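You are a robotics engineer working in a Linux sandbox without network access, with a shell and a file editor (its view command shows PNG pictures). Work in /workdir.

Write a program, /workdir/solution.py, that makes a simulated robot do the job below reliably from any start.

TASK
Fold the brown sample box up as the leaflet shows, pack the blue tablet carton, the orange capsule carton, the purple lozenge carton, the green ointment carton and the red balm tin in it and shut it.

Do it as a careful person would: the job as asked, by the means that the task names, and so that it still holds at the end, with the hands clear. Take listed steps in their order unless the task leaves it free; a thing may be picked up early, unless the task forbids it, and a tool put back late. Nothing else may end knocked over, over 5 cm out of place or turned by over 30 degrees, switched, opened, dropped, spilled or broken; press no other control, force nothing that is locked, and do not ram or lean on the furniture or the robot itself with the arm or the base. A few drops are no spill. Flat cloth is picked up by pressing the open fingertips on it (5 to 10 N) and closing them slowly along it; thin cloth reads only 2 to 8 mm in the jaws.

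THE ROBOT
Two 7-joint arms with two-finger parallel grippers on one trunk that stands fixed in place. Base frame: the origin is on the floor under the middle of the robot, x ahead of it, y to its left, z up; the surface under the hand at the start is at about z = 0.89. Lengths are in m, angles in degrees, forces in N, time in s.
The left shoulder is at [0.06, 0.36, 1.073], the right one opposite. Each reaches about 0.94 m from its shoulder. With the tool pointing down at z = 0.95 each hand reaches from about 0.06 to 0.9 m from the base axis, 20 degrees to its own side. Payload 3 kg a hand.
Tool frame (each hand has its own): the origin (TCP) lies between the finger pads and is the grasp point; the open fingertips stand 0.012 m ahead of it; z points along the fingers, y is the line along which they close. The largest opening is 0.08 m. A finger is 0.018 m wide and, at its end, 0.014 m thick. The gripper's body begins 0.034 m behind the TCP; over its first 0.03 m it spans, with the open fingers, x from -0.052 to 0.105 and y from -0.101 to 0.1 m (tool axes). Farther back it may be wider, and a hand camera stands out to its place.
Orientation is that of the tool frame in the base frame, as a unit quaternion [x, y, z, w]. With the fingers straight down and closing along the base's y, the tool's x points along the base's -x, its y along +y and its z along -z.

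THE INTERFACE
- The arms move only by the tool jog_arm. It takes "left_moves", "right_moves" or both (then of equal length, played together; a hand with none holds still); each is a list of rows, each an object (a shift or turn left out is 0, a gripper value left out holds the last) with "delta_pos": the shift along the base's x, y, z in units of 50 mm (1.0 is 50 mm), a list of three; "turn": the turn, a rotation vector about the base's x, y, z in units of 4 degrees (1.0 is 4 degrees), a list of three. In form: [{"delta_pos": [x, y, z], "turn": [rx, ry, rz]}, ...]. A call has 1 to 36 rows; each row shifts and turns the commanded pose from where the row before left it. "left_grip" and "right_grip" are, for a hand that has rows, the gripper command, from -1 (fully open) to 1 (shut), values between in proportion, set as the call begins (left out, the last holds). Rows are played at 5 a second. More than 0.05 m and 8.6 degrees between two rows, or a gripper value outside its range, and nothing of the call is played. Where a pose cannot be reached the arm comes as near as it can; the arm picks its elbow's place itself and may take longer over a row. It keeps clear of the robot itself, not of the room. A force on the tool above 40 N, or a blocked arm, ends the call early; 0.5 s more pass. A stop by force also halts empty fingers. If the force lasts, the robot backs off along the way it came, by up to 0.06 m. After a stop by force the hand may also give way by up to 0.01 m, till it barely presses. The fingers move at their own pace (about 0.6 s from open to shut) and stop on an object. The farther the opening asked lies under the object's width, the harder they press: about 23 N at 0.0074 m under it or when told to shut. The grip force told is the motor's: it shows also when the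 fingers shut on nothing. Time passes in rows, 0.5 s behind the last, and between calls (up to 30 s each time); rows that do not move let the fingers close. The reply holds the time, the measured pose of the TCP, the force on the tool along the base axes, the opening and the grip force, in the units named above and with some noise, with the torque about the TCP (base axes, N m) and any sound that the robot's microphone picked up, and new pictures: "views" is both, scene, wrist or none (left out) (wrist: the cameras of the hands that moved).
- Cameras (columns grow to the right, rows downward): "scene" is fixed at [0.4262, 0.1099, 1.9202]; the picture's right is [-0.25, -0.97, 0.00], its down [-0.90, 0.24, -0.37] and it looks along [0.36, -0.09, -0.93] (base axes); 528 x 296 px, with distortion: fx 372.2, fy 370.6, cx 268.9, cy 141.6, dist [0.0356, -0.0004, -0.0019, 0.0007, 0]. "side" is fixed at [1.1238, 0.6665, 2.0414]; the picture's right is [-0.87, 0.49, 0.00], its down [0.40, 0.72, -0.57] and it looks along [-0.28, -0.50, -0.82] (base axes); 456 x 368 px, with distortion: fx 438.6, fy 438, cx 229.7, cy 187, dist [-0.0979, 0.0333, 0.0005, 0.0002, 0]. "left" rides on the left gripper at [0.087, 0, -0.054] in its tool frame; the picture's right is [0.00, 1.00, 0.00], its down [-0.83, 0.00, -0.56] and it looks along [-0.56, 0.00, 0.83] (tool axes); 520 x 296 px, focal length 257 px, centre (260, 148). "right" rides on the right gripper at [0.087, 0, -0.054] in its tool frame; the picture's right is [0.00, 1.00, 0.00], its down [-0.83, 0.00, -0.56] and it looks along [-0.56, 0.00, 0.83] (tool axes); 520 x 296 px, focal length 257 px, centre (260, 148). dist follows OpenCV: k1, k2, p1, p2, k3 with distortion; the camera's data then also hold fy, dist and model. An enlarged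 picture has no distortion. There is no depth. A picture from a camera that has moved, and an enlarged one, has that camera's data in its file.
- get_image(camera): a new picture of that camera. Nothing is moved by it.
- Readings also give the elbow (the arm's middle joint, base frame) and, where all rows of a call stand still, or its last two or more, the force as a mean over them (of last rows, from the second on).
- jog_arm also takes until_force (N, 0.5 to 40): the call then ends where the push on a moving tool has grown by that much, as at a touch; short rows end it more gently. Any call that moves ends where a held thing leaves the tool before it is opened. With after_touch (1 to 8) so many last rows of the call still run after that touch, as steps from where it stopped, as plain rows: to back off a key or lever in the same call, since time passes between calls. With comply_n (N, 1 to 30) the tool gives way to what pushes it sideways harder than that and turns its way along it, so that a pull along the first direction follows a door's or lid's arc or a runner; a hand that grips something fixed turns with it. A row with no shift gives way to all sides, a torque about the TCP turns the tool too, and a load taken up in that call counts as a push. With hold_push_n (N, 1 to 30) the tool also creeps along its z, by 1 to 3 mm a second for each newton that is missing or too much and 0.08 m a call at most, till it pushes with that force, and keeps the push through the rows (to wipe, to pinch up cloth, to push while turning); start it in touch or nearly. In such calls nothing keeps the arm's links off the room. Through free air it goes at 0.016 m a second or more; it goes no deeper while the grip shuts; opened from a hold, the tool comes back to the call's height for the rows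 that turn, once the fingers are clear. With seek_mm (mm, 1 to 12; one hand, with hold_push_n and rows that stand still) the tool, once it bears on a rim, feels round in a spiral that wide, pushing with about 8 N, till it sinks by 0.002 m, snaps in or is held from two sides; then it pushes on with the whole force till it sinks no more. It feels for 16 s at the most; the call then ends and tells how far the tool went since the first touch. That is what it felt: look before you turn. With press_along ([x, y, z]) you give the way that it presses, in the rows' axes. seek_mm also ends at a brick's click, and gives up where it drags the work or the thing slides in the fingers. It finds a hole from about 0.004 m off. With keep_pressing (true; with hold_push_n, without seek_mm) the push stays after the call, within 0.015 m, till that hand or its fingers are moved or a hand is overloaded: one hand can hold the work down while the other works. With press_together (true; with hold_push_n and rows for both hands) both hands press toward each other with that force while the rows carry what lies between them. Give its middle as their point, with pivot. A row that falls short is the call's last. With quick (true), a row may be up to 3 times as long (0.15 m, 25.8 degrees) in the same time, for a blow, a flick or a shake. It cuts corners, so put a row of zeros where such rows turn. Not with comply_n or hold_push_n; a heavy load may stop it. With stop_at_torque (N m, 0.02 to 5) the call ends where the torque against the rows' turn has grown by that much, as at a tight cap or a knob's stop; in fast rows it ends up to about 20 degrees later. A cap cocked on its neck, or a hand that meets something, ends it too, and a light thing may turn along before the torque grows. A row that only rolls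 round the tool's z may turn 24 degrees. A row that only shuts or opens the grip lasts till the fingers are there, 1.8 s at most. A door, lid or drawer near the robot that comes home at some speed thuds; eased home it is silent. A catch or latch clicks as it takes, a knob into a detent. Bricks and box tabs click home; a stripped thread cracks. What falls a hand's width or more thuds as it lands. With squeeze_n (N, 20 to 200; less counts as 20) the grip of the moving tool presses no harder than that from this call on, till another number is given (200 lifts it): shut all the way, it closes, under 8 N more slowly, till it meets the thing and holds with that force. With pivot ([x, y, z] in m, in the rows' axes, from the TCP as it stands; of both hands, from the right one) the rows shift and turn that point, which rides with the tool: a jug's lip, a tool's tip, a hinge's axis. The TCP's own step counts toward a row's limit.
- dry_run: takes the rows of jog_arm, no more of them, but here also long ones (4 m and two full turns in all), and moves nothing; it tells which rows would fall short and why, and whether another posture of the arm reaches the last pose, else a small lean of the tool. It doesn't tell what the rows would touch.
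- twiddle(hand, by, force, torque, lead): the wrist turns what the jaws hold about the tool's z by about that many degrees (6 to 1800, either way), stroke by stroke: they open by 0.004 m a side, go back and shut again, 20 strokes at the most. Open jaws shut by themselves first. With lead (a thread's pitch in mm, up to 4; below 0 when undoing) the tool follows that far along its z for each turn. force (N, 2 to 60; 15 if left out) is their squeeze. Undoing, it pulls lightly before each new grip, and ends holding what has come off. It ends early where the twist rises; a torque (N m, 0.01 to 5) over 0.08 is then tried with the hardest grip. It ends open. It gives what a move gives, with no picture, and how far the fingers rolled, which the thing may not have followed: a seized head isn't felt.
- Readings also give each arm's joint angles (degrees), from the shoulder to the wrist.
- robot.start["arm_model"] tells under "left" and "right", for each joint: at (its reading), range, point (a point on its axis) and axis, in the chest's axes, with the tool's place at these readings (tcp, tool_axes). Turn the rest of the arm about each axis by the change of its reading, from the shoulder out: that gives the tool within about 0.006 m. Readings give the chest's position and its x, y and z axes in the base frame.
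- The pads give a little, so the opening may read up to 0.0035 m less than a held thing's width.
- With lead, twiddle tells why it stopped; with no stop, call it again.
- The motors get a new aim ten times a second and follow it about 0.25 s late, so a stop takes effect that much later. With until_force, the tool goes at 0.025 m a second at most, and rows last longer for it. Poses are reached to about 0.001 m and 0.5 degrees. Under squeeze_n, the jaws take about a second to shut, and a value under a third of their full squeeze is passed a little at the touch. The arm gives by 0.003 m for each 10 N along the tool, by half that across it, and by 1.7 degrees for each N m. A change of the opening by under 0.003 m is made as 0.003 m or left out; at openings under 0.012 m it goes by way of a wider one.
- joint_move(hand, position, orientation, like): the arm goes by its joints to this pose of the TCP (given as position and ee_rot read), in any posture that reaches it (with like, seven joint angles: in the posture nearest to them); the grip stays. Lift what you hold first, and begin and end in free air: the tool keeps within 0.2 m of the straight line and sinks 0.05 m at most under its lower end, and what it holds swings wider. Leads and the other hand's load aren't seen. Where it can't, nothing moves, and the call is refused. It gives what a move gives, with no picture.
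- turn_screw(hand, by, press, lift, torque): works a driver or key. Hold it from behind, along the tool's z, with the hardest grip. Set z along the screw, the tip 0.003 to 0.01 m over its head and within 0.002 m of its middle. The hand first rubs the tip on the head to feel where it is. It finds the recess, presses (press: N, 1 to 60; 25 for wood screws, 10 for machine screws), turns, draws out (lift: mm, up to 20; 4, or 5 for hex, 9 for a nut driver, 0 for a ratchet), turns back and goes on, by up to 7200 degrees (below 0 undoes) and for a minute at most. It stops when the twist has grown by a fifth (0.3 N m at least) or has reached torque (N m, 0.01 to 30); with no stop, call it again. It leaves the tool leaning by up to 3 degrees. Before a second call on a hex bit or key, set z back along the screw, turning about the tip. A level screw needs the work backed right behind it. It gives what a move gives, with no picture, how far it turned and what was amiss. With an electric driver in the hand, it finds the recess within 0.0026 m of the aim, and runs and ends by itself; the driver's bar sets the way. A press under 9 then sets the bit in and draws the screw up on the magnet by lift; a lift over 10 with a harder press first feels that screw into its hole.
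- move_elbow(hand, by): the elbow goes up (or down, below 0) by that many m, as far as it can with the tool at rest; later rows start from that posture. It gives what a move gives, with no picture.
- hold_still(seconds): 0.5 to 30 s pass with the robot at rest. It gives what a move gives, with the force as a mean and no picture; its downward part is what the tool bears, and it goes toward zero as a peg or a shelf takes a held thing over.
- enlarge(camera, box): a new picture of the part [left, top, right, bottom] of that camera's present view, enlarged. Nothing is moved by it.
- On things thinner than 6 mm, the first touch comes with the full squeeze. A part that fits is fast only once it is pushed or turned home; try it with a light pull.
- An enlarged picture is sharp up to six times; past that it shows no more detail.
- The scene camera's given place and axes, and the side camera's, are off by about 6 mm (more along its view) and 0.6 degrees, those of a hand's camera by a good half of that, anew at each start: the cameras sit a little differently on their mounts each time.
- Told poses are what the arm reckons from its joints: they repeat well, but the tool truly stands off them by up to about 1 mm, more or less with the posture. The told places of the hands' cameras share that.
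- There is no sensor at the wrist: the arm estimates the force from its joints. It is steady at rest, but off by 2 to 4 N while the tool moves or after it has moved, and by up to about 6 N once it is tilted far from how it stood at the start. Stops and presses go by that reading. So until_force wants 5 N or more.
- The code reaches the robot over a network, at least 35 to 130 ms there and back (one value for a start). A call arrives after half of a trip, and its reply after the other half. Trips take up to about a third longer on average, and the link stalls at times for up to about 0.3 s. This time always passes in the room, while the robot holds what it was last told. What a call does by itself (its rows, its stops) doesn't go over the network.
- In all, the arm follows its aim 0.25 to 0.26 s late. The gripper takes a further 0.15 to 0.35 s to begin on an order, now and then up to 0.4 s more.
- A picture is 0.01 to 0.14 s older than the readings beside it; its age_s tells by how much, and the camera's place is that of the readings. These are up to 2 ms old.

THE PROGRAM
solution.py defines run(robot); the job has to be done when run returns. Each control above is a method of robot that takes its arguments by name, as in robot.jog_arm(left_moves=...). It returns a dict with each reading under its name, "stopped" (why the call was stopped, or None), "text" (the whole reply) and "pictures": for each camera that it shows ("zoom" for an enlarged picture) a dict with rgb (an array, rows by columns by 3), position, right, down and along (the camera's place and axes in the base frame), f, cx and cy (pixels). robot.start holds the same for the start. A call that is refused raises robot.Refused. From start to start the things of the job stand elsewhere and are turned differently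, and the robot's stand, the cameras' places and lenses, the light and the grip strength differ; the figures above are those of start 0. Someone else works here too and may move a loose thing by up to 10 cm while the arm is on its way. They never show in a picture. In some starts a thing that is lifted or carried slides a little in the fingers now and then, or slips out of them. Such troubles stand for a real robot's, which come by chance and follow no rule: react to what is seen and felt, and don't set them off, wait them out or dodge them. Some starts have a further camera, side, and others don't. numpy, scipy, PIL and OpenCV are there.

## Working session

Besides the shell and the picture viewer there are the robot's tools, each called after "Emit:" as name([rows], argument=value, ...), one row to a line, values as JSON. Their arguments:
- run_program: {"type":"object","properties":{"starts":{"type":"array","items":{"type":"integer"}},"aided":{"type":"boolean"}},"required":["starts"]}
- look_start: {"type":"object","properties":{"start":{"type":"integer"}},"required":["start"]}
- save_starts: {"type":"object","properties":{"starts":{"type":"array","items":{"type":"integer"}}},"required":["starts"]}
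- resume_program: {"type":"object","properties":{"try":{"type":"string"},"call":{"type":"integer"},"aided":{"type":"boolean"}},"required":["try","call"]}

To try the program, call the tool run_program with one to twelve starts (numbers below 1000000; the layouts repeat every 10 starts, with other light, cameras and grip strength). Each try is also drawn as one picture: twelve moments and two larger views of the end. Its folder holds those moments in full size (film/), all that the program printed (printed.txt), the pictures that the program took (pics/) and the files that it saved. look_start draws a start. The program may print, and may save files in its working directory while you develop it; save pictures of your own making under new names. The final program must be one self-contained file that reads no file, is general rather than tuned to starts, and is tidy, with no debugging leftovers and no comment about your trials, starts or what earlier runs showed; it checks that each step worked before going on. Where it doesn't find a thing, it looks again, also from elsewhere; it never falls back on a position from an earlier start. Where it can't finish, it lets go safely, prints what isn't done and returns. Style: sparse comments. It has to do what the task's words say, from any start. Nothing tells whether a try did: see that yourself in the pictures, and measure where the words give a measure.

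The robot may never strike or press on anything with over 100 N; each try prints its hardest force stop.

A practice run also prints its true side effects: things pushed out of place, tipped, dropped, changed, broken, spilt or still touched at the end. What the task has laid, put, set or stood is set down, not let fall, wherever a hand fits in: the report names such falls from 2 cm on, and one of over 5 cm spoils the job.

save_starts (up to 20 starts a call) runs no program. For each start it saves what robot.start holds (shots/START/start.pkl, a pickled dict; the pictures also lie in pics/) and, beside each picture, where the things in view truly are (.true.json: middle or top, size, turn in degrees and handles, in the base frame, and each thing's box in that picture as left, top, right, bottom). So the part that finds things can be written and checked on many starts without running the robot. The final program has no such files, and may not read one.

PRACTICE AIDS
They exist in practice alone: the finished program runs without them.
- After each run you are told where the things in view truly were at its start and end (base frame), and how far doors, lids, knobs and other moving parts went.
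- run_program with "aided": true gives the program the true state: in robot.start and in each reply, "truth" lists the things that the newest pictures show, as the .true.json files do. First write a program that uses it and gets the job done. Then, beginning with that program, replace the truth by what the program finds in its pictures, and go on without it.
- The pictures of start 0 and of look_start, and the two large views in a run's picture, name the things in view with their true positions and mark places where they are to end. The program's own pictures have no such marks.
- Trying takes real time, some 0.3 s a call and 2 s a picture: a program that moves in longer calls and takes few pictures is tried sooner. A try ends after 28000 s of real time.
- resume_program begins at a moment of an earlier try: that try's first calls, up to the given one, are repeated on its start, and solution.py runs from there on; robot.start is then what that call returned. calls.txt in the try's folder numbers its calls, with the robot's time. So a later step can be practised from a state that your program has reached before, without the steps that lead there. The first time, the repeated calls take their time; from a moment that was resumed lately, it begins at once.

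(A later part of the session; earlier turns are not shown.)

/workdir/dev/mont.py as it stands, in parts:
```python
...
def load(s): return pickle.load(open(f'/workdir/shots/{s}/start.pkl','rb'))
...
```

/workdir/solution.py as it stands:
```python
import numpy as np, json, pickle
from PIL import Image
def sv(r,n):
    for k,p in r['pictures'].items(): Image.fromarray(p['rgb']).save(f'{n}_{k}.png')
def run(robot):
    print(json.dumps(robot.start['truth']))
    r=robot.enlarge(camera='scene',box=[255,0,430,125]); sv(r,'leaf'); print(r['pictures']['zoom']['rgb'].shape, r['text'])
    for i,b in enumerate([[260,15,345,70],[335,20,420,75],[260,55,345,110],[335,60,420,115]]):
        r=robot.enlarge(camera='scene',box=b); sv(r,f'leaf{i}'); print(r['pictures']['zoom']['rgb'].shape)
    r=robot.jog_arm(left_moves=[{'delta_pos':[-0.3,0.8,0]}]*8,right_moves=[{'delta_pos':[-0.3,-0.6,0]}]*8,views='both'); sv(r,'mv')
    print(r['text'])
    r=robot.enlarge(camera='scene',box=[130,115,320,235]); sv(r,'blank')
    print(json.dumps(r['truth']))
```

Emit:
run_program(starts=[9], aided=true)

```text
start 9: the program ran to its end; ended at 4 s after 7 calls; force stops 0; side effects: none; picture: runs/002_start9/film.png
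truly, at the start (base frame, m): brown sample box middle [0.676, 0.005, 0.891], turned 7.0 degrees; blue tablet carton middle [0.674, -0.302, 0.903], turned -89.0 degrees; brown sample box inside top [0.676, 0.007, 0.893], turned 7.0 degrees; orange capsule carton middle [0.749, -0.3, 0.903], turned -89.0 degrees; purple lozenge carton middle [0.95, 0.219, 0.903], turned -179.0 degrees; green ointment carton middle [0.951, 0.134, 0.904], turned -179.0 degrees; red balm tin middle [0.824, -0.299, 0.903], turned -89.0 degrees; brown sample box left lid wing middle [0.544, 0.184, 0.891], turned to 0.0 degrees (shut 90.0, open 0.0); brown sample box left back ear middle [0.546, 0.087, 0.891], turned to 0.0 degrees (shut 90.0, open 0.0); brown sample box lid middle [0.654, 0.194, 0.891], turned to -0.0 degrees (shut 90.0, open 0.0); brown sample box lid flap middle [0.643, 0.281, 0.891], turned to 0.0 degrees (shut 90.0, open 0.0); brown sample box inner wall middle [0.694, -0.145, 0.891], turned to -0.0 degrees (shut 90.0, open 0.0); brown sample box left front ear middle [0.569, -0.108, 0.891], turned to -0.0 degrees (shut 90.0, open 0.0); brown sample box back wall middle [0.665, 0.102, 0.891], turned to -0.0 degrees (shut 90.0, open 0.0); steel sample tray middle [0.749, -0.3, 0.896], turned -89.0 degrees; brown sample box wall top middle [0.691, -0.119, 0.891], turned to -0.0 degrees (shut 90.0, open 0.0)
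truly, at the end (base frame, m): brown sample box middle [0.676, 0.005, 0.891], turned 7.0 degrees; blue tablet carton middle [0.674, -0.302, 0.903], turned -89.0 degrees; brown sample box inside top [0.676, 0.007, 0.893], turned 7.0 degrees; orange capsule carton middle [0.749, -0.3, 0.903], turned -89.0 degrees; purple lozenge carton middle [0.95, 0.219, 0.903], turned -179.0 degrees; green ointment carton middle [0.951, 0.134, 0.904], turned -179.0 degrees; red balm tin middle [0.824, -0.299, 0.903], turned -89.0 degrees; brown sample box lid flap middle [0.643, 0.281, 0.891], turned to 0.0 degrees (shut 90.0, open 0.0); steel sample tray middle [0.749, -0.3, 0.896], turned -89.0 degrees; brown sample box left lid wing middle [0.544, 0.184, 0.891], turned to 0.0 degrees (shut 90.0, open 0.0)
truly, parts that move: brown sample box left lid wing turns from 90 (shut) to 0 (open) degrees: 0 at the start, 0 to 0 on the way, 0 at the end; brown sample box left back ear turns from 90 (shut) to 0 (open) degrees: 0 at the start, 0 to 0 on the way, 0 at the end; brown sample box lid turns from 90 (shut) to 0 (open) degrees: -0 at the start, -0 to -0 on the way, -0 at the end; brown sample box lid flap turns from 90 (shut) to 0 (open) degrees: 0 at the start, 0 to 0 on the way, 0 at the end; brown sample box inner wall turns from 90 (shut) to 0 (open) degrees: -0 at the start, -0 to -0 on the way, -0 at the end; brown sample box left front ear turns from 90 (shut) to 0 (open) degrees: -0 at the start, -0 to -0 on the way, -0 at the end; brown sample box back wall turns from 90 (shut) to 0 (open) degrees: -0 at the start, -0 to -0 on the way, -0 at the end; brown sample box wall top turns from 90 (shut) to 0 (open) degrees: -0 at the start, -0 to -0 on the way, -0 at the end
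8, 3)
(296, 528, 3)
(296, 528, 3)
(296, 528, 3)
clock: 3.6
left_position: [0.4063, 0.5107, 1.154]
left_ee_rot: [0.0, 1.0, 0.0, 0.0]
left_contact_force: [2.0, -2.1, -1.0]
left_ft_torque: [0.25, 0.29, 0.1]
left_opening: 0.0799
left_grip_force: 0.1
left_joint angles: [-2.3, -34.6, -17.2, 138.0, -10.0, 75.6, -14.1]
left_elbow: [-0.056, 0.3799, 1.378]
right_position: [0.4789, -0.4922, 1.162]
right_ee_rot: [0.0, 1.0, 0.0, 0.0]
right_contact_force: [-0.9, -2.1, 0.9]
right_ft_torque: [0.15, -0.18, -0.05]
right_opening: 0.0799
right_grip_force: 0.0
right_joint angles: [-5.1, -22.1, -10.7, 127.9, -4.2, 74.0, -13.8]
right_elbow: [0.0148, -0.371, 1.3959]
left joints allow a turn about the tool's z of: [240.0, -200.0]
right joints allow a turn about the tool's z of: [140.0, -250.0]
chest position: [-0.0002, -0.0001, 1.0729]
chest axes: [[1.0, 0.0, 0.0001], [0.0, 1.0, 0.0], [-0.0001, 0.0, 1.0]]
[{"name": "brown sample box", "centre": [0.676, 0.005, 0.891], "size": [0.193, 0.148, 0.003], "yaw": 7.0, "tilt": 0, "foot_top_z": [0.89, 0.893]}, {"name": "blue tablet carton", "centre": [0.674, -0.302, 0.903], "size": [0.072, 0.042, 0.019], "yaw": -89.0, "tilt": 0, "foot_top_z": [0.894, 0.913]}, {"name": "brown sample box inside", "top": [0.676, 0.007, 0.893], "size": [0.166, 0.111], "yaw": 7.0}, {"name": "orange capsule carton", "centre": [0.749, -0.3, 0.903], "size": [0.072, 0.042, 0.019], "yaw": -89.0, "tilt": 0, "foot_top_z": [0.894, 0.913]}, {"name": "purple lozenge carton", "centre": [0.95, 0.219, 0.903], "size": [0.066, 0.038, 0.018], "yaw": -179.0, "tilt": 0, "foot_top_z": [0.894, 0.912]}, {"name": "green ointment carton", "centre": [0.951, 0.134, 0.904], "size": [0.095, 0.027, 0.02], "yaw": -179.0, "tilt": 0, "foot_top_z": [0.894, 0.914]}, {"name": "red balm tin", "centre": [0.824, -0.299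, 0.903], "size": [0.047, 0.047, 0.019], "yaw": -89.0, "tilt": 0, "foot_top_z": [0.894, 0.913]}, {"name": "brown sample box lid flap", "centre": [0.643, 0.281, 0.891], "handles": [[0.642, 0.293, 0.891]], "moves": "turns", "axis": [0.99, 0.12, 0.0], "pivot": [0.645, 0.262, 0.891], "now": 0.0, "shut_open": [90.0, 0.0]}, {"name": "steel sample tray", "centre": [0.749, -0.3, 0.896], "size": [0.14, 0.24, 0.012], "yaw": -89.0, "tilt": 0, "foot_top_z": [0.89, 0.902]}, {"name": "brown sample box left lid wing", "centre": [0.544, 0.184, 0.891], "handles": [[0.53, 0.193, 0.891]], "moves": "turns", "axis": [-0.12, 0.99, 0.0], "pivot": [0.562, 0.183, 0.891], "now": 0.0, "shut_open": [90.0, 0.0]}]
```

```bash
cd /workdir; ls -R runs/002_start9 | head -60; cat runs/002_start9/calls.txt; cd runs/002_start9; python3 -c "
from PIL import Image
import glob
fs=sorted(glob.glob('**/leaf?_zoom.png',recursive=True));print(fs)
M=Image.new('RGB',(1056,592))
for i,f in enumerate(fs): M.paste(Image.open(f),((i%2)*528,(i//2)*296))
M.resize((1584,888),Image.LANCZOS).save('/workdir/view/leaf.png')
"
```

```text
runs/002_start9:
blank_zoom.png
calls.txt
film
film.png
leaf0_zoom.png
leaf1_zoom.png
leaf2_zoom.png
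leaf3_zoom.png
leaf_zoom.png
mv_left.png
mv_right.png
mv_scene.png
pics
printed.txt
solution.py

runs/002_start9/film:
00_0s.png
01_0s.png
02_0s.png
03_4s.png
04_4s.png
05_4s.png
06_4s.png
07_4s.png
08_4s.png
09_4s.png
10_4s.png
11_4s.png

runs/002_start9/pics:
000_left.json
000_left.png
000_right.json
000_right.png
000_scene.json
000_scene.png
000_side.json
000_side.png
001_zoom.json
001_zoom.png
002_zoom.json
002_zoom.png
003_zoom.json
003_zoom.png
004_zoom.json
004_zoom.png
005_zoom.json
005_zoom.png
006_left.json
006_left.png
006_right.json
006_right.png
006_scene.json
006_scene.png
007_zoom.json
007_zoom.png
1 0.1 s enlarge
2 0.2 s enlarge
3 0.3 s enlarge
4 0.5 s enlarge
5 0.6 s enlarge
6 3.6 s jog_arm
7 4.0 s enlarge
['leaf0_zoom.png', 'leaf1_zoom.png', 'leaf2_zoom.png', 'leaf3_zoom.png']
```

View /workdir/view/leaf.png

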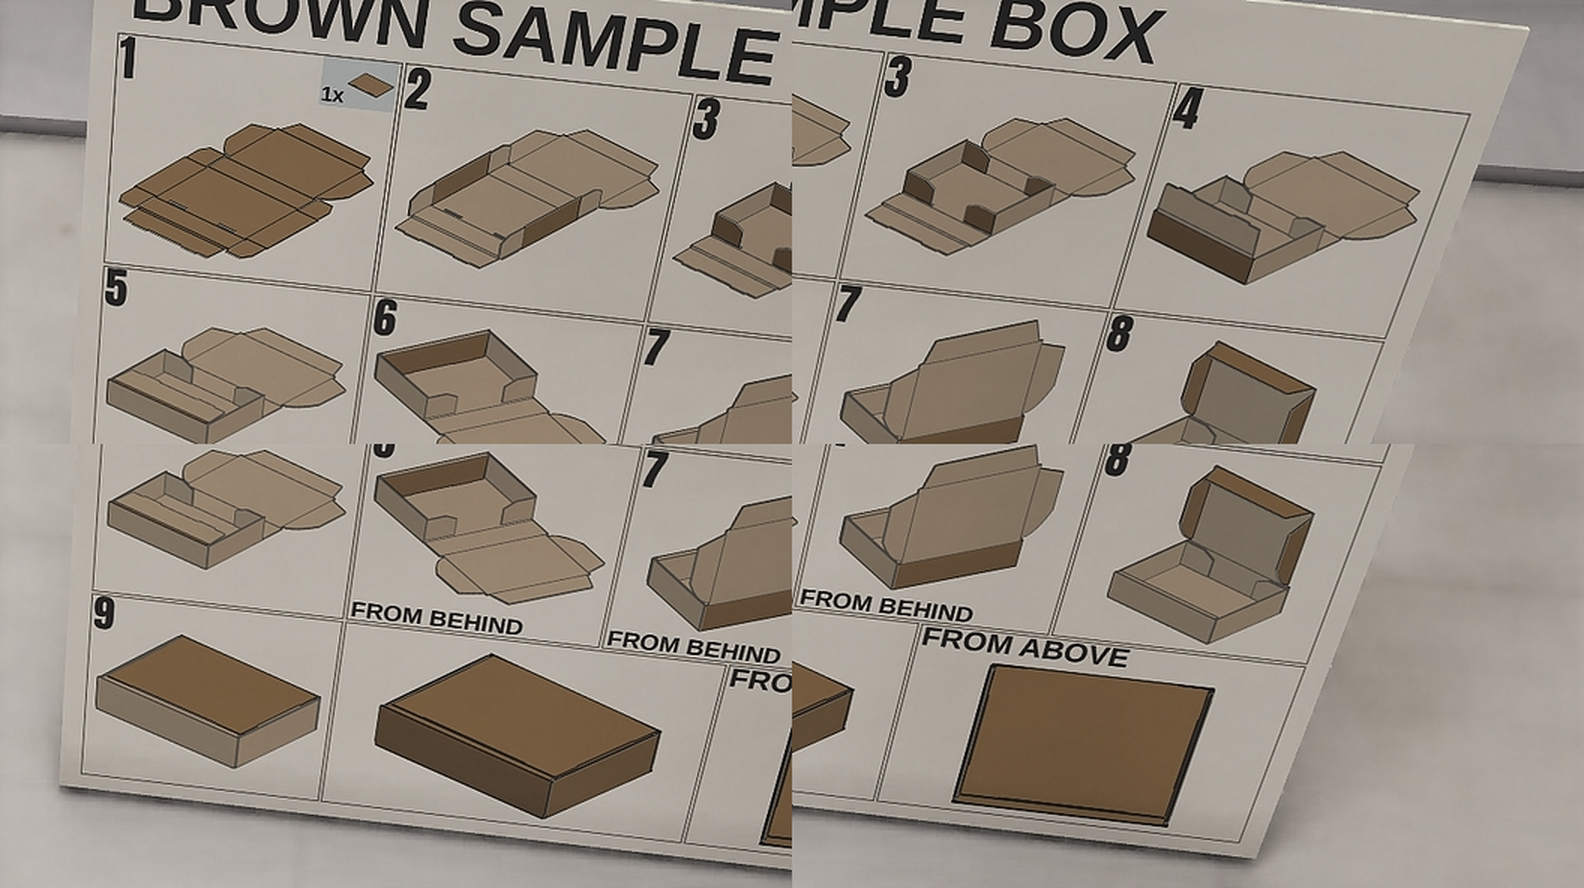

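```bash
cd /workdir; python3 -c "
from PIL import Image
im=Image.open('runs/002_start9/blank_zoom.png');print(im.size)
im.resize((im.size[0]*3,im.size[1]*3),Image.LANCZOS).save('view/blank.png')
"; cat runs/002_start9/pics/007_zoom.json; python3 - <<'E'
import json,pickle,numpy as np
# all the moving parts, in the box frame
acc={}
for s in range(20):
    T={}
    for c in ['scene','left','right','side']:
        try:
            for t in json.load(open(f'/workdir/shots/{s}/pics/000_{c}.true.json'))['things']: T[t['name']]=t
        except FileNotFoundError: pass
    b=T['brown sample box'];c=np.array(b['centre']);a=np.radians(b['yaw'])
    R=np.array([[np.cos(a),-np.sin(a),0],[np.sin(a),np.cos(a),0],[0,0,1]])
    for n,t in T.items():
        if 'pivot' in t:
            acc.setdefault(n,[]).append(np.r_[R.T@(t['centre']-c),R.T@(t['pivot']-c),R.T@t['axis'],R.T@(t['handles'][0]-c) if 'handles' in t else [0,0,0]])
        if 'top' in t: acc.setdefault(n,[]).append(np.r_[R.T@(t['top']-c)])
np.set_printoptions(suppress=True,precision=1,linewidth=200)
for n,v in acc.items(): print(n[17:].ljust(18),len(v),np.mean(v,0)*1000)
E
```

```text
(528, 296)
{"position": [0.4816, -0.0993, 1.9121], "right": [0.0818, -0.9967, 0.0], "down": [-0.9544, -0.0783, -0.288], "along": [0.287, 0.0235, -0.9576], "f": 802.6, "cx": 371.2, "cy": 65.6, "age_s": 0.039}inside             20 [0.2 1.7 2. ]
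left front ear     15 [-120.3  -99.5    0.  -120.8  -70.4    0.  -998.6    3.6    0.  -110.9 -122.3    0. ]
inner wall         14 [  -0.2 -151.     0.    -0.2 -128.     0.  -998.9    2.3    0.    -0.2 -166.2    0. ]
wall top           11 [  -0.2 -124.6    0.    -0.3 -121.     0.  -998.6    3.2    0.     0.     0.     0. ]
lid flap           17 [  0.7 278.3   0.    0.3 259.1   0.  998.6  -2.6   0.    0.6 290.    0. ]
left lid wing      18 [-109.5  193.6    0.   -91.6  190.5    0.     2.5  998.6    0.  -122.4  204.2    0. ]
front wall         8 [  -0.3  -97.8    0.    -0.   -74.2    0.  -998.6    3.8    0.     0.     0.     0. ]
lid                18 [  0.6 190.3   0.    0.2 121.    0.  998.6  -2.5   0.    0.    0.    0. ]
left side          15 [-120.1    0.2    0.   -96.5    0.2    0.     2.5  998.9    0.     0.     0.     0. ]
back wall          13 [  0.3  98.    0.    0.1  74.2   0.  999.   -2.1   0.    0.    0.    0. ]
left back ear      16 [-119.4   97.5    0.  -120.4   71.     0.   998.5   -3.     0.  -110.   117.4    0. ]
right lid wing     10 [ 110.2  193.2    0.    92.3  190.2    0.    -1.8 -999.3    0.   123.3  203.8    0. ]
right back ear     7 [120.3  96.9   0.  121.   70.4   0.  999.   -3.1   0.  116.1 116.9   0. ]
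right side         3 [ 120.1   -0.4    0.    96.3   -0.5    0.    -6.7 -997.     0.     0.     0.     0. ]
right front ear    1 [  119.6  -101.1     0.    120.7   -71.7     0.  -1000.2     8.1     0.    114.8  -123.6     0. ]
```

View /workdir/view/blank.png

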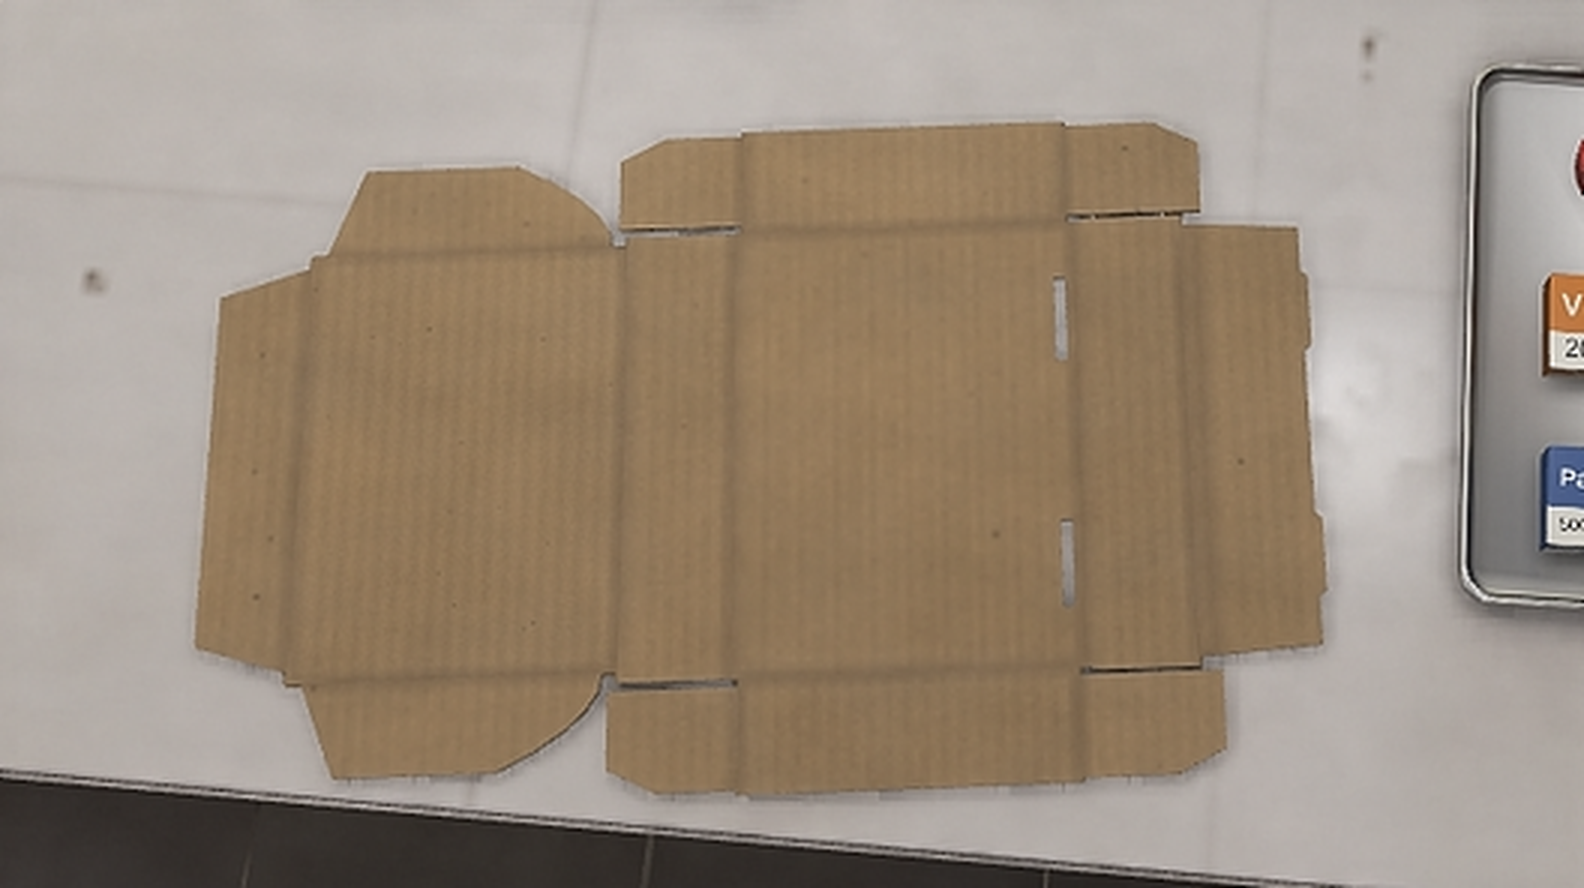

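```bash
cd /workdir; cat > dev/lib.py <<'E'
import numpy as np, json, pickle
from PIL import Image
from scipy.spatial.transform import Rotation as Rot
np.set_printoptions(suppress=True, precision=4, linewidth=200)
TABLE=0.89
def unit(v):
    v=np.asarray(v,float); return v/np.linalg.norm(v)
def frame(z,x):
    z=unit(z); x=np.asarray(x,float); x=unit(x-z*(x@z))
    return np.column_stack([x,np.cross(z,x),z])
def rot(axis,deg): return Rot.from_rotvec(unit(axis)*np.radians(deg)).as_matrix()
class Dev:
    def __init__(s,robot):
        s.robot=robot; s.r=robot.start; s.T={}; s.n=0; s.note(s.r)
    def note(s,r):
        for t in r.get('truth') or []: s.T[t['name'].replace('brown sample box ','')]=t
        if 'left_position' in r: s.r=r
        return r
    def pose(s,h): return np.array(s.r[h+'_position']),Rot.from_quat(s.r[h+'_ee_rot']).as_matrix()
    def F(s,h): return np.array(s.r[h+'_contact_force'])
    def rows(s,h,path,step=0.04,ang=8.0):
        p,R=s.pose(h); out=[]
        for q,Q in path:
            q=p if q is None else np.asarray(q,float); Q=R if Q is None else Q
            w=Rot.from_matrix(Q@R.T).as_rotvec(degrees=True)
            n=int(max(1,np.ceil(np.linalg.norm(q-p)/step),np.ceil(np.linalg.norm(w)/ang)))
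            out+=[{'delta_pos':((q-p)/n/0.05).tolist(),'turn':(w/n/4).tolist()}]*n
            p,R=q,Q
        return out
    def go(s,left=None,right=None,step=0.04,ang=8.0,**kw):
        rw={h:s.rows(h,p,step,ang) for h,p in (('left',left),('right',right)) if p}
        n=max(map(len,rw.values()))
        for h in rw: rw[h]=rw[h]+[{'delta_pos':[0,0,0]}]*(n-len(rw[h]))
        for i in range(0,n,36):
            r=s.note(s.robot.jog_arm(**{h+'_moves':v[i:i+36] for h,v in rw.items()},**kw))
            if r['stopped']: print('  stopped:',r['stopped']); break
        return r
    def mv(s,h,path,grip=None,**kw):
        if grip is not None: kw[h+'_grip']=grip
        return s.go(**{h:path},**kw)
    def show(s,tag=''):
        print(tag,'t=%.1f'%s.r['clock'],*[f"{h[0].upper()} p={np.array(s.r[h+'_position'])} F={s.F(h)} o={s.r[h+'_opening']}" for h in('left','right')])
    def snap(s,cam,name=None):
        r=s.note(s.robot.get_image(camera=cam))
        if name: Image.fromarray(r['pictures'][cam]['rgb']).save(name+'.png')
        return r
    def zoom(s,cam,P,half,name):
        c=s.robot.start['pictures'][cam] if cam in s.robot.start['pictures'] else s.snap(cam)['pictures'][cam]
        if cam in('left','right'): c=s.snap(cam)['pictures'][cam]
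        d=np.asarray(P)-c['position']; z=d@c['along']; x=c['cx']+c['f']*(d@c['right'])/z; y=c['cy']+c['f']*(d@c['down'])/z
        H,W=c['rgb'].shape[:2]; hw=min(c['f']*half/z,W/2); hh=hw*H/W
        x=np.clip(x,hw,W-hw); y=np.clip(y,hh,H-hh)
        r=s.note(s.robot.enlarge(camera=cam,box=[int(x-hw),int(y-hh),int(x+hw),int(y+hh)]))
        Image.fromarray(r['pictures']['zoom']['rgb']).save(name+'.png'); return r
    def angles(s,r):
        return {t['name'].replace('brown sample box ',''):round(t['now'],1) for t in r.get('truth') or [] if 'now' in t}
    def boxframe(s):
        b=s.T['brown sample box']; s.c=np.array([*b['centre'][:2],TABLE]); s.B=rot([0,0,1],b['yaw']); print('box',b['centre'],b['yaw'],b['tilt'])
    def P(s,u,v,w): return s.c+s.B@np.array([u,v,w])/1000
    def toB(s,p): return (s.B.T@(np.asarray(p)-s.c))*1000
E
cat > dev/mk.sh <<'E'
#!/bin/bash
cat /workdir/dev/lib.py /workdir/dev/$1 > /workdir/solution.py
E
chmod +x dev/mk.sh
cat > dev/e1.py <<'E'
def run(robot):
    d=Dev(robot)
    # left camera looks at the right hand
    Rl=frame([0,-1,-0.0],[0,0,1])
    print(robot.dry_run(left_moves=d.rows('left',[([0.5,0.15,1.15],frame([0,-1,-.0],[-1,0,0]))]))['text'])
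    d.go(left=[([0.5,0.14,1.13],frame([0.0,-1,0],[-1,0,0]))],right=[([0.56,-0.03,1.11],frame([0,0,-1],[-1,0,0]))],right_grip=1)
    d.show(); r=d.snap('left','a'); print(r['text'])
    d.zoom('left',[0.56,-0.03,1.13],0.1,'az')
    d.go(right=[([0.56,-0.03,1.11],frame([0,0,-1],[0,-1,0]))])
    d.show(); d.snap('left','b');d.zoom('left',[0.56,-0.03,1.13],0.06,'bz')
    d.go(right=[([0.56,-0.03,1.11],frame([0,0,-1],[0,-1,0]))],right_grip=-1)
    d.snap('left','c')
    d.zoom('side',[0.56,-0.03,1.13],0.2,'cz')
E
dev/mk.sh e1.py
cat > dev/sheet.py <<'E'
import sys,glob
from PIL import Image,ImageDraw
run=sorted(glob.glob('/workdir/runs/*'))[-1] if sys.argv[1]=='last' else '/workdir/runs/'+sys.argv[1]
cols=int(sys.argv[2]); fs=[f for a in sys.argv[3:] for f in sorted(glob.glob(f'{run}/{a}.png'))]
ims=[Image.open(f) for f in fs]
W=max(i.size[0] for i in ims);H=max(i.size[1] for i in ims)
M=Image.new('RGB',(W*cols,H*((len(ims)+cols-1)//cols)))
for k,(i,f) in enumerate(zip(ims,fs)):
    i=i.convert('RGB');ImageDraw.Draw(i).text((3,3),f.split('/')[-1][:-4],fill=(255,0,0)); M.paste(i,((k%cols)*W,(k//cols)*H))
M.save('/workdir/view/s.png');print(run,M.size)
E
```

```text
(no output)
```

Emit:
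run_program(starts=[9], aided=true)

```text
start 9: the program ran to its end; ended at 8 s after 12 calls; force stops 0; side effects: none; picture: runs/003_start9/film.png
truly, at the start (base frame, m): brown sample box middle [0.676, 0.005, 0.891], turned 7.0 degrees; blue tablet carton middle [0.674, -0.302, 0.903], turned -89.0 degrees; brown sample box inside top [0.676, 0.007, 0.893], turned 7.0 degrees; orange capsule carton middle [0.749, -0.3, 0.903], turned -89.0 degrees; purple lozenge carton middle [0.95, 0.219, 0.903], turned -179.0 degrees; green ointment carton middle [0.951, 0.134, 0.904], turned -179.0 degrees; red balm tin middle [0.824, -0.299, 0.903], turned -89.0 degrees; brown sample box left lid wing middle [0.544, 0.184, 0.891], turned to 0.0 degrees (shut 90.0, open 0.0); brown sample box left back ear middle [0.546, 0.087, 0.891], turned to 0.0 degrees (shut 90.0, open 0.0); brown sample box lid middle [0.654, 0.194, 0.891], turned to -0.0 degrees (shut 90.0, open 0.0); brown sample box lid flap middle [0.643, 0.281, 0.891], turned to 0.0 degrees (shut 90.0, open 0.0); brown sample box inner wall middle [0.694, -0.145, 0.891], turned to -0.0 degrees (shut 90.0, open 0.0); brown sample box left front ear middle [0.569, -0.108, 0.891], turned to -0.0 degrees (shut 90.0, open 0.0); brown sample box back wall middle [0.665, 0.102, 0.891], turned to -0.0 degrees (shut 90.0, open 0.0); steel sample tray middle [0.749, -0.3, 0.896], turned -89.0 degrees; brown sample box wall top middle [0.691, -0.119, 0.891], turned to -0.0 degrees (shut 90.0, open 0.0)
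truly, at the end (base frame, m): brown sample box middle [0.676, 0.005, 0.891], turned 7.0 degrees; blue tablet carton middle [0.674, -0.302, 0.903], turned -89.0 degrees; brown sample box inside top [0.676, 0.007, 0.893], turned 7.0 degrees; orange capsule carton middle [0.749, -0.3, 0.903], turned -89.0 degrees; purple lozenge carton middle [0.95, 0.219, 0.903], turned -179.0 degrees; green ointment carton middle [0.951, 0.134, 0.904], turned -179.0 degrees; red balm tin middle [0.824, -0.299, 0.903], turned -89.0 degrees; brown sample box left side middle [0.557, -0.009, 0.891], turned to 0.0 degrees (shut 90.0, open 0.0); brown sample box left front ear middle [0.569, -0.108, 0.891], turned to -0.0 degrees (shut 90.0, open 0.0); brown sample box left lid wing middle [0.544, 0.184, 0.891], turned to 0.0 degrees (shut 90.0, open 0.0); brown sample box left back ear middle [0.546, 0.087, 0.891], turned to 0.0 degrees (shut 90.0, open 0.0); brown sample box front wall middle [0.688, -0.092, 0.891], turned to -0.0 degrees (shut 90.0, open 0.0); brown sample box wall top middle [0.691, -0.119, 0.891], turned to -0.0 degrees (shut 90.0, open 0.0); brown sample box back wall middle [0.665, 0.102, 0.891], turned to -0.0 degrees (shut 90.0, open 0.0); brown sample box inner wall middle [0.694, -0.145, 0.891], turned to -0.0 degrees (shut 90.0, open 0.0); brown sample box lid middle [0.654, 0.194, 0.891], turned to -0.0 degrees (shut 90.0, open 0.0)
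truly, parts that move: brown sample box left lid wing turns from 90 (shut) to 0 (open) degrees: 0 at the start, 0 to 0 on the way, 0 at the end; brown sample box left back ear turns from 90 (shut) to 0 (open) degrees: 0 at the start, 0 to 0 on the way, 0 at the end; brown sample box lid turns from 90 (shut) to 0 (open) degrees: -0 at the start, -0 to -0 on the way, -0 at the end; brown sample box lid flap turns from 90 (shut) to 0 (open) degrees: 0 at the start, 0 to 0 on the way, 0 at the end; brown sample box inner wall turns from 90 (shut) to 0 (open) degrees: -0 at the start, -0 to -0 on the way, -0 at the end; brown sample box left front ear turns from 90 (shut) to 0 (open) degrees: -0 at the start, -0 to -0 on the way, -0 at the end; brown sample box back wall turns from 90 (shut) to 0 (open) degrees: -0 at the start, -0 to -0 on the way, -0 at the end; brown sample box wall top turns from 90 (shut) to 0 (open) degrees: -0 at the start, -0 to -0 on the way, -0 at the end
every row is in reach
 t=3.0 L p=[0.4991 0.1402 1.1306] F=[ 0.6 -1.7  1.2] o=0.0799 R p=[ 0.5593 -0.0294  1.1094] F=[ 0.2  0.3 -0.3] o=0.0
taken
 t=6.4 L p=[0.499  0.1402 1.1303] F=[ 0.5 -1.9  0.3] o=0.0799 R p=[ 0.561  -0.03    1.1107] F=[ 1.4 -2.1  2. ] o=0.0
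```

```bash
cd /workdir; python3 dev/sheet.py last 3 a az b bz c cz
```

```text
/workdir/runs/003_start9 (1560, 746)
```

View /workdir/view/s.png

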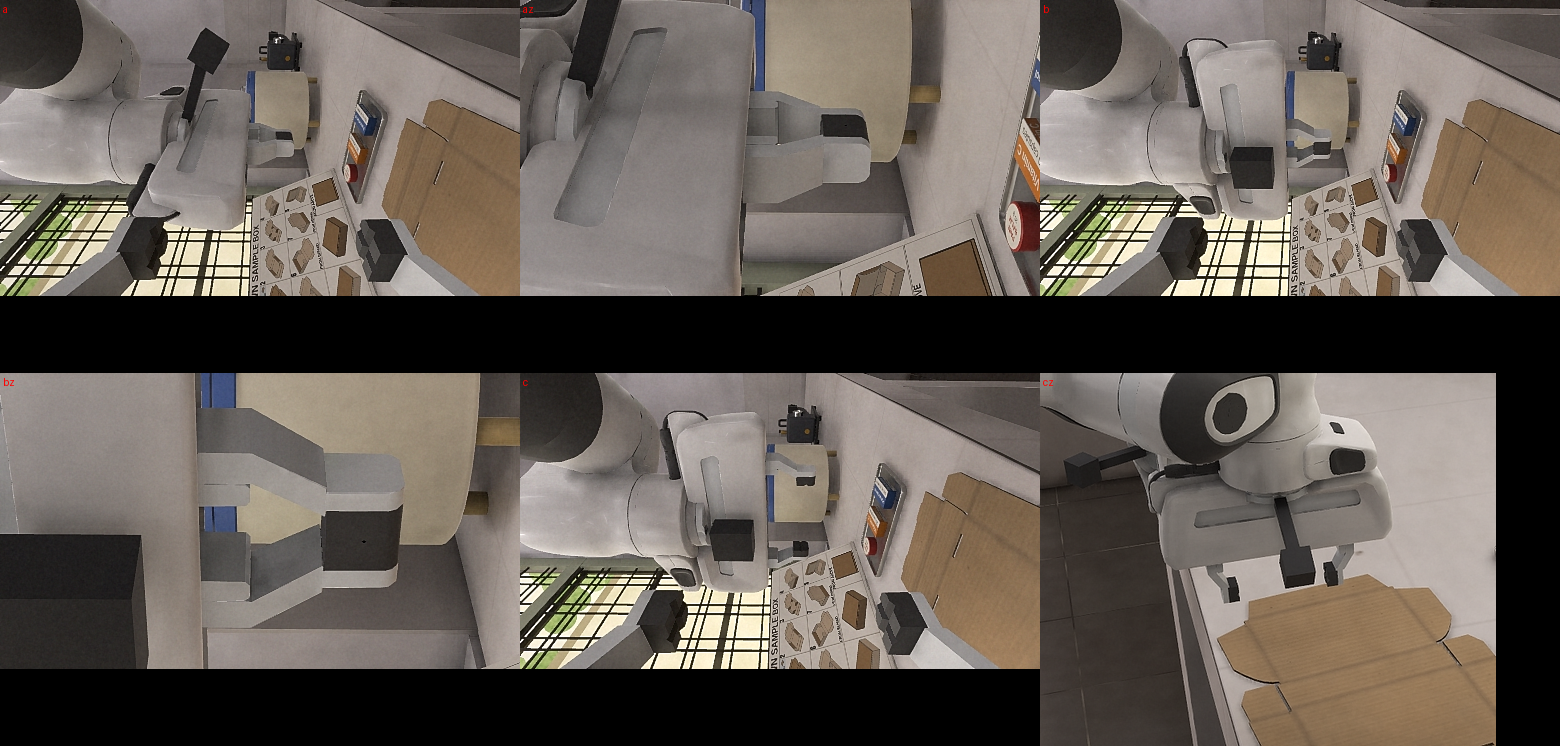

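```bash
cd /workdir; cat >> dev/lib.py <<'E'
    def ori(s,z,x): return s.B@frame(z,x)
    def tip(s,u,v,w,R,off=(0,0,0.012)):
        return (s.P(u,v,w)-R@np.asarray(off,float),R)
    def look(s,tag,cams=('side',),P=None,half=0.2):
        out={}
        for c in cams:
            r=s.zoom(c,s.P(0,0,20) if P is None else P,half,f'{s.n:02d}{tag}_{c}'); out.update(s.angles(r))
        s.n+=1; print(tag,{k:v for k,v in out.items() if abs(v)>0.4},s.T['brown sample box']['centre'],s.T['brown sample box']['yaw'])
    def fb(s,tag=''):
        print(tag,'t=%.1f'%s.r['clock'],*[f"{h[0].upper()} p={s.toB(s.r[h+'_position']).round(1)} F={(s.B.T@s.F(h)).round(1)} o={s.r[h+'_opening']}" for h in('left','right')])
def sd(a): return np.sin(np.radians(a))
def cd(a): return np.cos(np.radians(a))
E
cat > dev/e2.py <<'E'
def run(robot):
    d=Dev(robot); d.boxframe()
    Rr=d.ori([0,sd(35),-cd(35)],[0,1,0])
    Rl=d.B@rot([0,1,0],-3.5)@frame([0,0,-1],[0,1,0])
    A=(0,-0.04,0.012)
    d.go(left=[d.tip(-150,40,80,Rl,A)],right=[d.tip(20,-90,60,Rr)],right_grip=1); d.fb()
    d.go(right=[d.tip(20,-90,15,Rr)],left=[d.tip(-150,40,10,Rl,A)]); d.fb()
    d.mv('right',[d.tip(20,-90,-5,Rr)],until_force=12,step=0.002); d.fb('hold')
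    d.mv('left',[d.tip(-150,40,-5,Rl,A)],until_force=5,step=0.001); d.fb('touch')
    d.note(robot.hold_still(seconds=1)); d.fb()
    d.look('a',P=d.P(-100,0,20),half=0.15)
    p,_=d.pose('left')
    for k in range(5):
        d.mv('left',[(d.pose('left')[0]+d.B@[0.002,0,0],Rl)],step=0.001); d.fb('in')
    for w in (3,6,10):
        d.mv('left',[(d.pose('left')[0]+d.B@[0.0005,0,0.003],Rl)],step=0.001); d.fb('up')
    d.look('b',P=d.P(-100,0,20),half=0.15,cams=('side','left'))
E
dev/mk.sh e2.py
```

```text
(no output)
```

Emit:
run_program(starts=[8], aided=true)

```text
start 8: the program ran to its end; ended at 22 s after 17 calls; force stops 0; side effects: sb box front is still touched; picture: runs/004_start8/film.png
truly, at the start (base frame, m): brown sample box middle [0.654, -0.016, 0.891], turned 1.0 degrees; blue tablet carton middle [0.626, -0.308, 0.903], turned -94.0 degrees; brown sample box inside top [0.654, -0.014, 0.893], turned 1.0 degrees; orange capsule carton middle [0.701, -0.313, 0.903], turned -94.0 degrees; purple lozenge carton middle [0.971, 0.202, 0.903], turned 170.0 degrees; green ointment carton middle [0.957, 0.119, 0.904], turned 170.0 degrees; red balm tin middle [0.776, -0.318, 0.903], turned -94.0 degrees; brown sample box left lid wing middle [0.539, 0.175, 0.891], turned to 0.0 degrees (shut 90.0, open 0.0); brown sample box lid middle [0.649, 0.174, 0.891], turned to -0.0 degrees (shut 90.0, open 0.0); brown sample box lid flap middle [0.647, 0.262, 0.891], turned to 0.0 degrees (shut 90.0, open 0.0); brown sample box left back ear middle [0.532, 0.078, 0.891], turned to 0.0 degrees (shut 90.0, open 0.0); brown sample box back wall middle [0.651, 0.082, 0.891], turned to -0.0 degrees (shut 90.0, open 0.0); brown sample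 box left front ear middle [0.536, -0.119, 0.891], turned to -0.0 degrees (shut 90.0, open 0.0); brown sample box right lid wing middle [0.759, 0.18, 0.891], turned to 0.0 degrees (shut 90.0, open 0.0); brown sample box inner wall middle [0.657, -0.167, 0.891], turned to -0.0 degrees (shut 90.0, open 0.0); brown sample box left side middle [0.534, -0.019, 0.891], turned to 0.0 degrees (shut 90.0, open 0.0)
truly, at the end (base frame, m): brown sample box middle [0.657, -0.016, 0.892], turned 1.0 degrees; blue tablet carton middle [0.626, -0.308, 0.903], turned -94.0 degrees; brown sample box inside top [0.657, -0.014, 0.893], turned 1.0 degrees; orange capsule carton middle [0.701, -0.313, 0.903], turned -94.0 degrees; purple lozenge carton middle [0.971, 0.202, 0.903], turned 170.0 degrees; green ointment carton middle [0.957, 0.119, 0.904], turned 170.0 degrees; red balm tin middle [0.776, -0.318, 0.903], turned -94.0 degrees; brown sample box front wall middle [0.658, -0.114, 0.891], turned to 0.0 degrees (shut 90.0, open 0.0); brown sample box wall top middle [0.659, -0.141, 0.892], turned to 0.0 degrees (shut 90.0, open 0.0); brown sample box left side middle [0.537, -0.018, 0.892], turned to 0.1 degrees (shut 90.0, open 0.0); brown sample box inner wall middle [0.659, -0.167, 0.892], turned to -0.0 degrees (shut 90.0, open 0.0); brown sample box left back ear middle [0.535, 0.079, 0.892], turned to 0.0 degrees (shut 90.0, open 0.0); brown sample box right front ear middle [0.778, -0.114, 0.892], turned to 0.0 degrees (shut 90.0, open 0.0); brown sample box back wall middle [0.655, 0.082, 0.892], turned to -0.0 degrees (shut 90.0, open 0.0); brown sample box left front ear middle [0.538, -0.118, 0.892], turned to 0.0 degrees (shut 90.0, open 0.0); brown sample box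 right side middle [0.777, -0.014, 0.892], turned to 0.0 degrees (shut 90.0, open 0.0)
truly, parts that move: brown sample box left lid wing turns from 90 (shut) to 0 (open) degrees: 0 at the start, 0 to 0 on the way, 0 at the end; brown sample box lid turns from 90 (shut) to 0 (open) degrees: -0 at the start, -0 to -0 on the way, -0 at the end; brown sample box lid flap turns from 90 (shut) to 0 (open) degrees: 0 at the start, 0 to 0 on the way, 0 at the end; brown sample box left back ear turns from 90 (shut) to 0 (open) degrees: 0 at the start, 0 to 0 on the way, 0 at the end; brown sample box back wall turns from 90 (shut) to 0 (open) degrees: -0 at the start, -0 to -0 on the way, -0 at the end; brown sample box left front ear turns from 90 (shut) to 0 (open) degrees: -0 at the start, -0 to -0 on the way, 0 at the end; brown sample box right lid wing turns from 90 (shut) to 0 (open) degrees: 0 at the start, 0 to 0 on the way, 0 at the end; brown sample box inner wall turns from 90 (shut) to 0 (open) degrees: -0 at the start, -0 to -0 on the way, -0 at the end
box [0.654, -0.016, 0.891] 1.0 0
 t=3.1 L p=[-110.6   39.9   94.8] F=[ 0.6  2.1 -0.9] o=0.08 R p=[ 19.9 -96.5  69.6] F=[-1.3  0.1  1.6] o=0.0
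 t=4.1 L p=[-111.3   39.5   24.9] F=[-0.5  0.9 -0.5] o=0.08 R p=[ 20.  -97.3  26.3] F=[-1.  -0.9  2. ] o=0.0
  stopped: stopped in row 9 (right hand): the force on the tool changed by as much as was asked; the commanded pose now lies on the row's line, as far along as the tool got
hold t=6.5 L p=[-111.4   40.    24.9] F=[-0.4  1.8 -0.3] o=0.08 R p=[ 20.4 -97.8  17.4] F=[ 0.5 -2.2  2.6] o=0.0
  stopped: stopped in row 16 (left hand): the force on the tool changed by as much as was asked; the commanded pose now lies on the row's line, as far along as the tool got
touch t=10.3 L p=[-111.    40.    12.5] F=[-1.   1.8  0.6] o=0.0799 R p=[ 20.2 -97.6  17.4] F=[ 0.2 -1.7  2.6] o=0.0
 t=11.9 L p=[-110.9   40.    12.5] F=[-0.8  1.8  0.4] o=0.0799 R p=[ 20.2 -97.6  17.4] F=[-0.  -1.8  2.6] o=0.0
a {} [0.654, -0.016, 0.891] 1.0
in t=13.1 L p=[-109.5   40.    12.7] F=[-0.9  1.4  0.3] o=0.08 R p=[ 20.3 -97.6  17.4] F=[ 0.1 -1.7  2.5] o=0.0
in t=14.2 L p=[-107.7   40.4   12.4] F=[-1.3  0.9  0.6] o=0.08 R p=[ 20.3 -97.6  17.4] F=[ 0.1 -1.7  2.5] o=0.0
in t=15.2 L p=[-105.7   39.6   12.5] F=[ 0.   0.8 -1. ] o=0.08 R p=[ 20.3 -97.6  17.4] F=[ 0.3 -1.7  2.5] o=0.0
in t=16.2 L p=[-103.5   39.6   12.8] F=[-0.8  0.4 -1.1] o=0.08 R p=[ 20.3 -97.6  17.4] F=[ 0.1 -1.8  2.7] o=0.0
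in t=17.2 L p=[-103.2   39.6   12.7] F=[-6.3  1.3 -0.2] o=0.08 R p=[ 20.2 -97.6  17.4] F=[ 0.4 -1.9  2.4] o=0.0
up t=18.6 L p=[-103.4   39.7   13. ] F=[-7.  -0.1 -5.3] o=0.08 R p=[ 20.2 -97.6  17.4] F=[-0.  -1.8  2.4] o=0.0
up t=20.1 L p=[-100.2   40.    18.5] F=[-0.8  1.6 -1.6] o=0.08 R p=[ 20.4 -97.6  17.4] F=[ 0.4 -1.9  2.6] o=0.0
up t=21.5 L p=[-100.    39.8   22.2] F=[-0.6  2.  -1.9] o=0.08 R p=[ 20.2 -97.6  17.4] F=[ 0.2 -1.9  2.7] o=0.0
b {} [0.657, -0.016, 0.892] 1.0
```

```bash
cd /workdir; python3 dev/sheet.py last 3 '0*'; cat $(ls -d runs/* | tail -1)/printed.txt | head -30
```

```text
/workdir/runs/004_start8 (1560, 373)
box [0.654, -0.016, 0.891] 1.0 0
 t=3.1 L p=[-110.6   39.9   94.8] F=[ 0.6  2.1 -0.9] o=0.08 R p=[ 19.9 -96.5  69.6] F=[-1.3  0.1  1.6] o=0.0
 t=4.1 L p=[-111.3   39.5   24.9] F=[-0.5  0.9 -0.5] o=0.08 R p=[ 20.  -97.3  26.3] F=[-1.  -0.9  2. ] o=0.0
  stopped: stopped in row 9 (right hand): the force on the tool changed by as much as was asked; the commanded pose now lies on the row's line, as far along as the tool got
hold t=6.5 L p=[-111.4   40.    24.9] F=[-0.4  1.8 -0.3] o=0.08 R p=[ 20.4 -97.8  17.4] F=[ 0.5 -2.2  2.6] o=0.0
  stopped: stopped in row 16 (left hand): the force on the tool changed by as much as was asked; the commanded pose now lies on the row's line, as far along as the tool got
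touch t=10.3 L p=[-111.    40.    12.5] F=[-1.   1.8  0.6] o=0.0799 R p=[ 20.2 -97.6  17.4] F=[ 0.2 -1.7  2.6] o=0.0
 t=11.9 L p=[-110.9   40.    12.5] F=[-0.8  1.8  0.4] o=0.0799 R p=[ 20.2 -97.6  17.4] F=[-0.  -1.8  2.6] o=0.0
a {} [0.654, -0.016, 0.891] 1.0
in t=13.1 L p=[-109.5   40.    12.7] F=[-0.9  1.4  0.3] o=0.08 R p=[ 20.3 -97.6  17.4] F=[ 0.1 -1.7  2.5] o=0.0
in t=14.2 L p=[-107.7   40.4   12.4] F=[-1.3  0.9  0.6] o=0.08 R p=[ 20.3 -97.6  17.4] F=[ 0.1 -1.7  2.5] o=0.0
in t=15.2 L p=[-105.7   39.6   12.5] F=[ 0.   0.8 -1. ] o=0.08 R p=[ 20.3 -97.6  17.4] F=[ 0.3 -1.7  2.5] o=0.0
in t=16.2 L p=[-103.5   39.6   12.8] F=[-0.8  0.4 -1.1] o=0.08 R p=[ 20.3 -97.6  17.4] F=[ 0.1 -1.8  2.7] o=0.0
in t=17.2 L p=[-103.2   39.6   12.7] F=[-6.3  1.3 -0.2] o=0.08 R p=[ 20.2 -97.6  17.4] F=[ 0.4 -1.9  2.4] o=0.0
up t=18.6 L p=[-103.4   39.7   13. ] F=[-7.  -0.1 -5.3] o=0.08 R p=[ 20.2 -97.6  17.4] F=[-0.  -1.8  2.4] o=0.0
up t=20.1 L p=[-100.2   40.    18.5] F=[-0.8  1.6 -1.6] o=0.08 R p=[ 20.4 -97.6  17.4] F=[ 0.4 -1.9  2.6] o=0.0
up t=21.5 L p=[-100.    39.8   22.2] F=[-0.6  2.  -1.9] o=0.08 R p=[ 20.2 -97.6  17.4] F=[ 0.2 -1.9  2.7] o=0.0
b {} [0.657, -0.016, 0.892] 1.0
```

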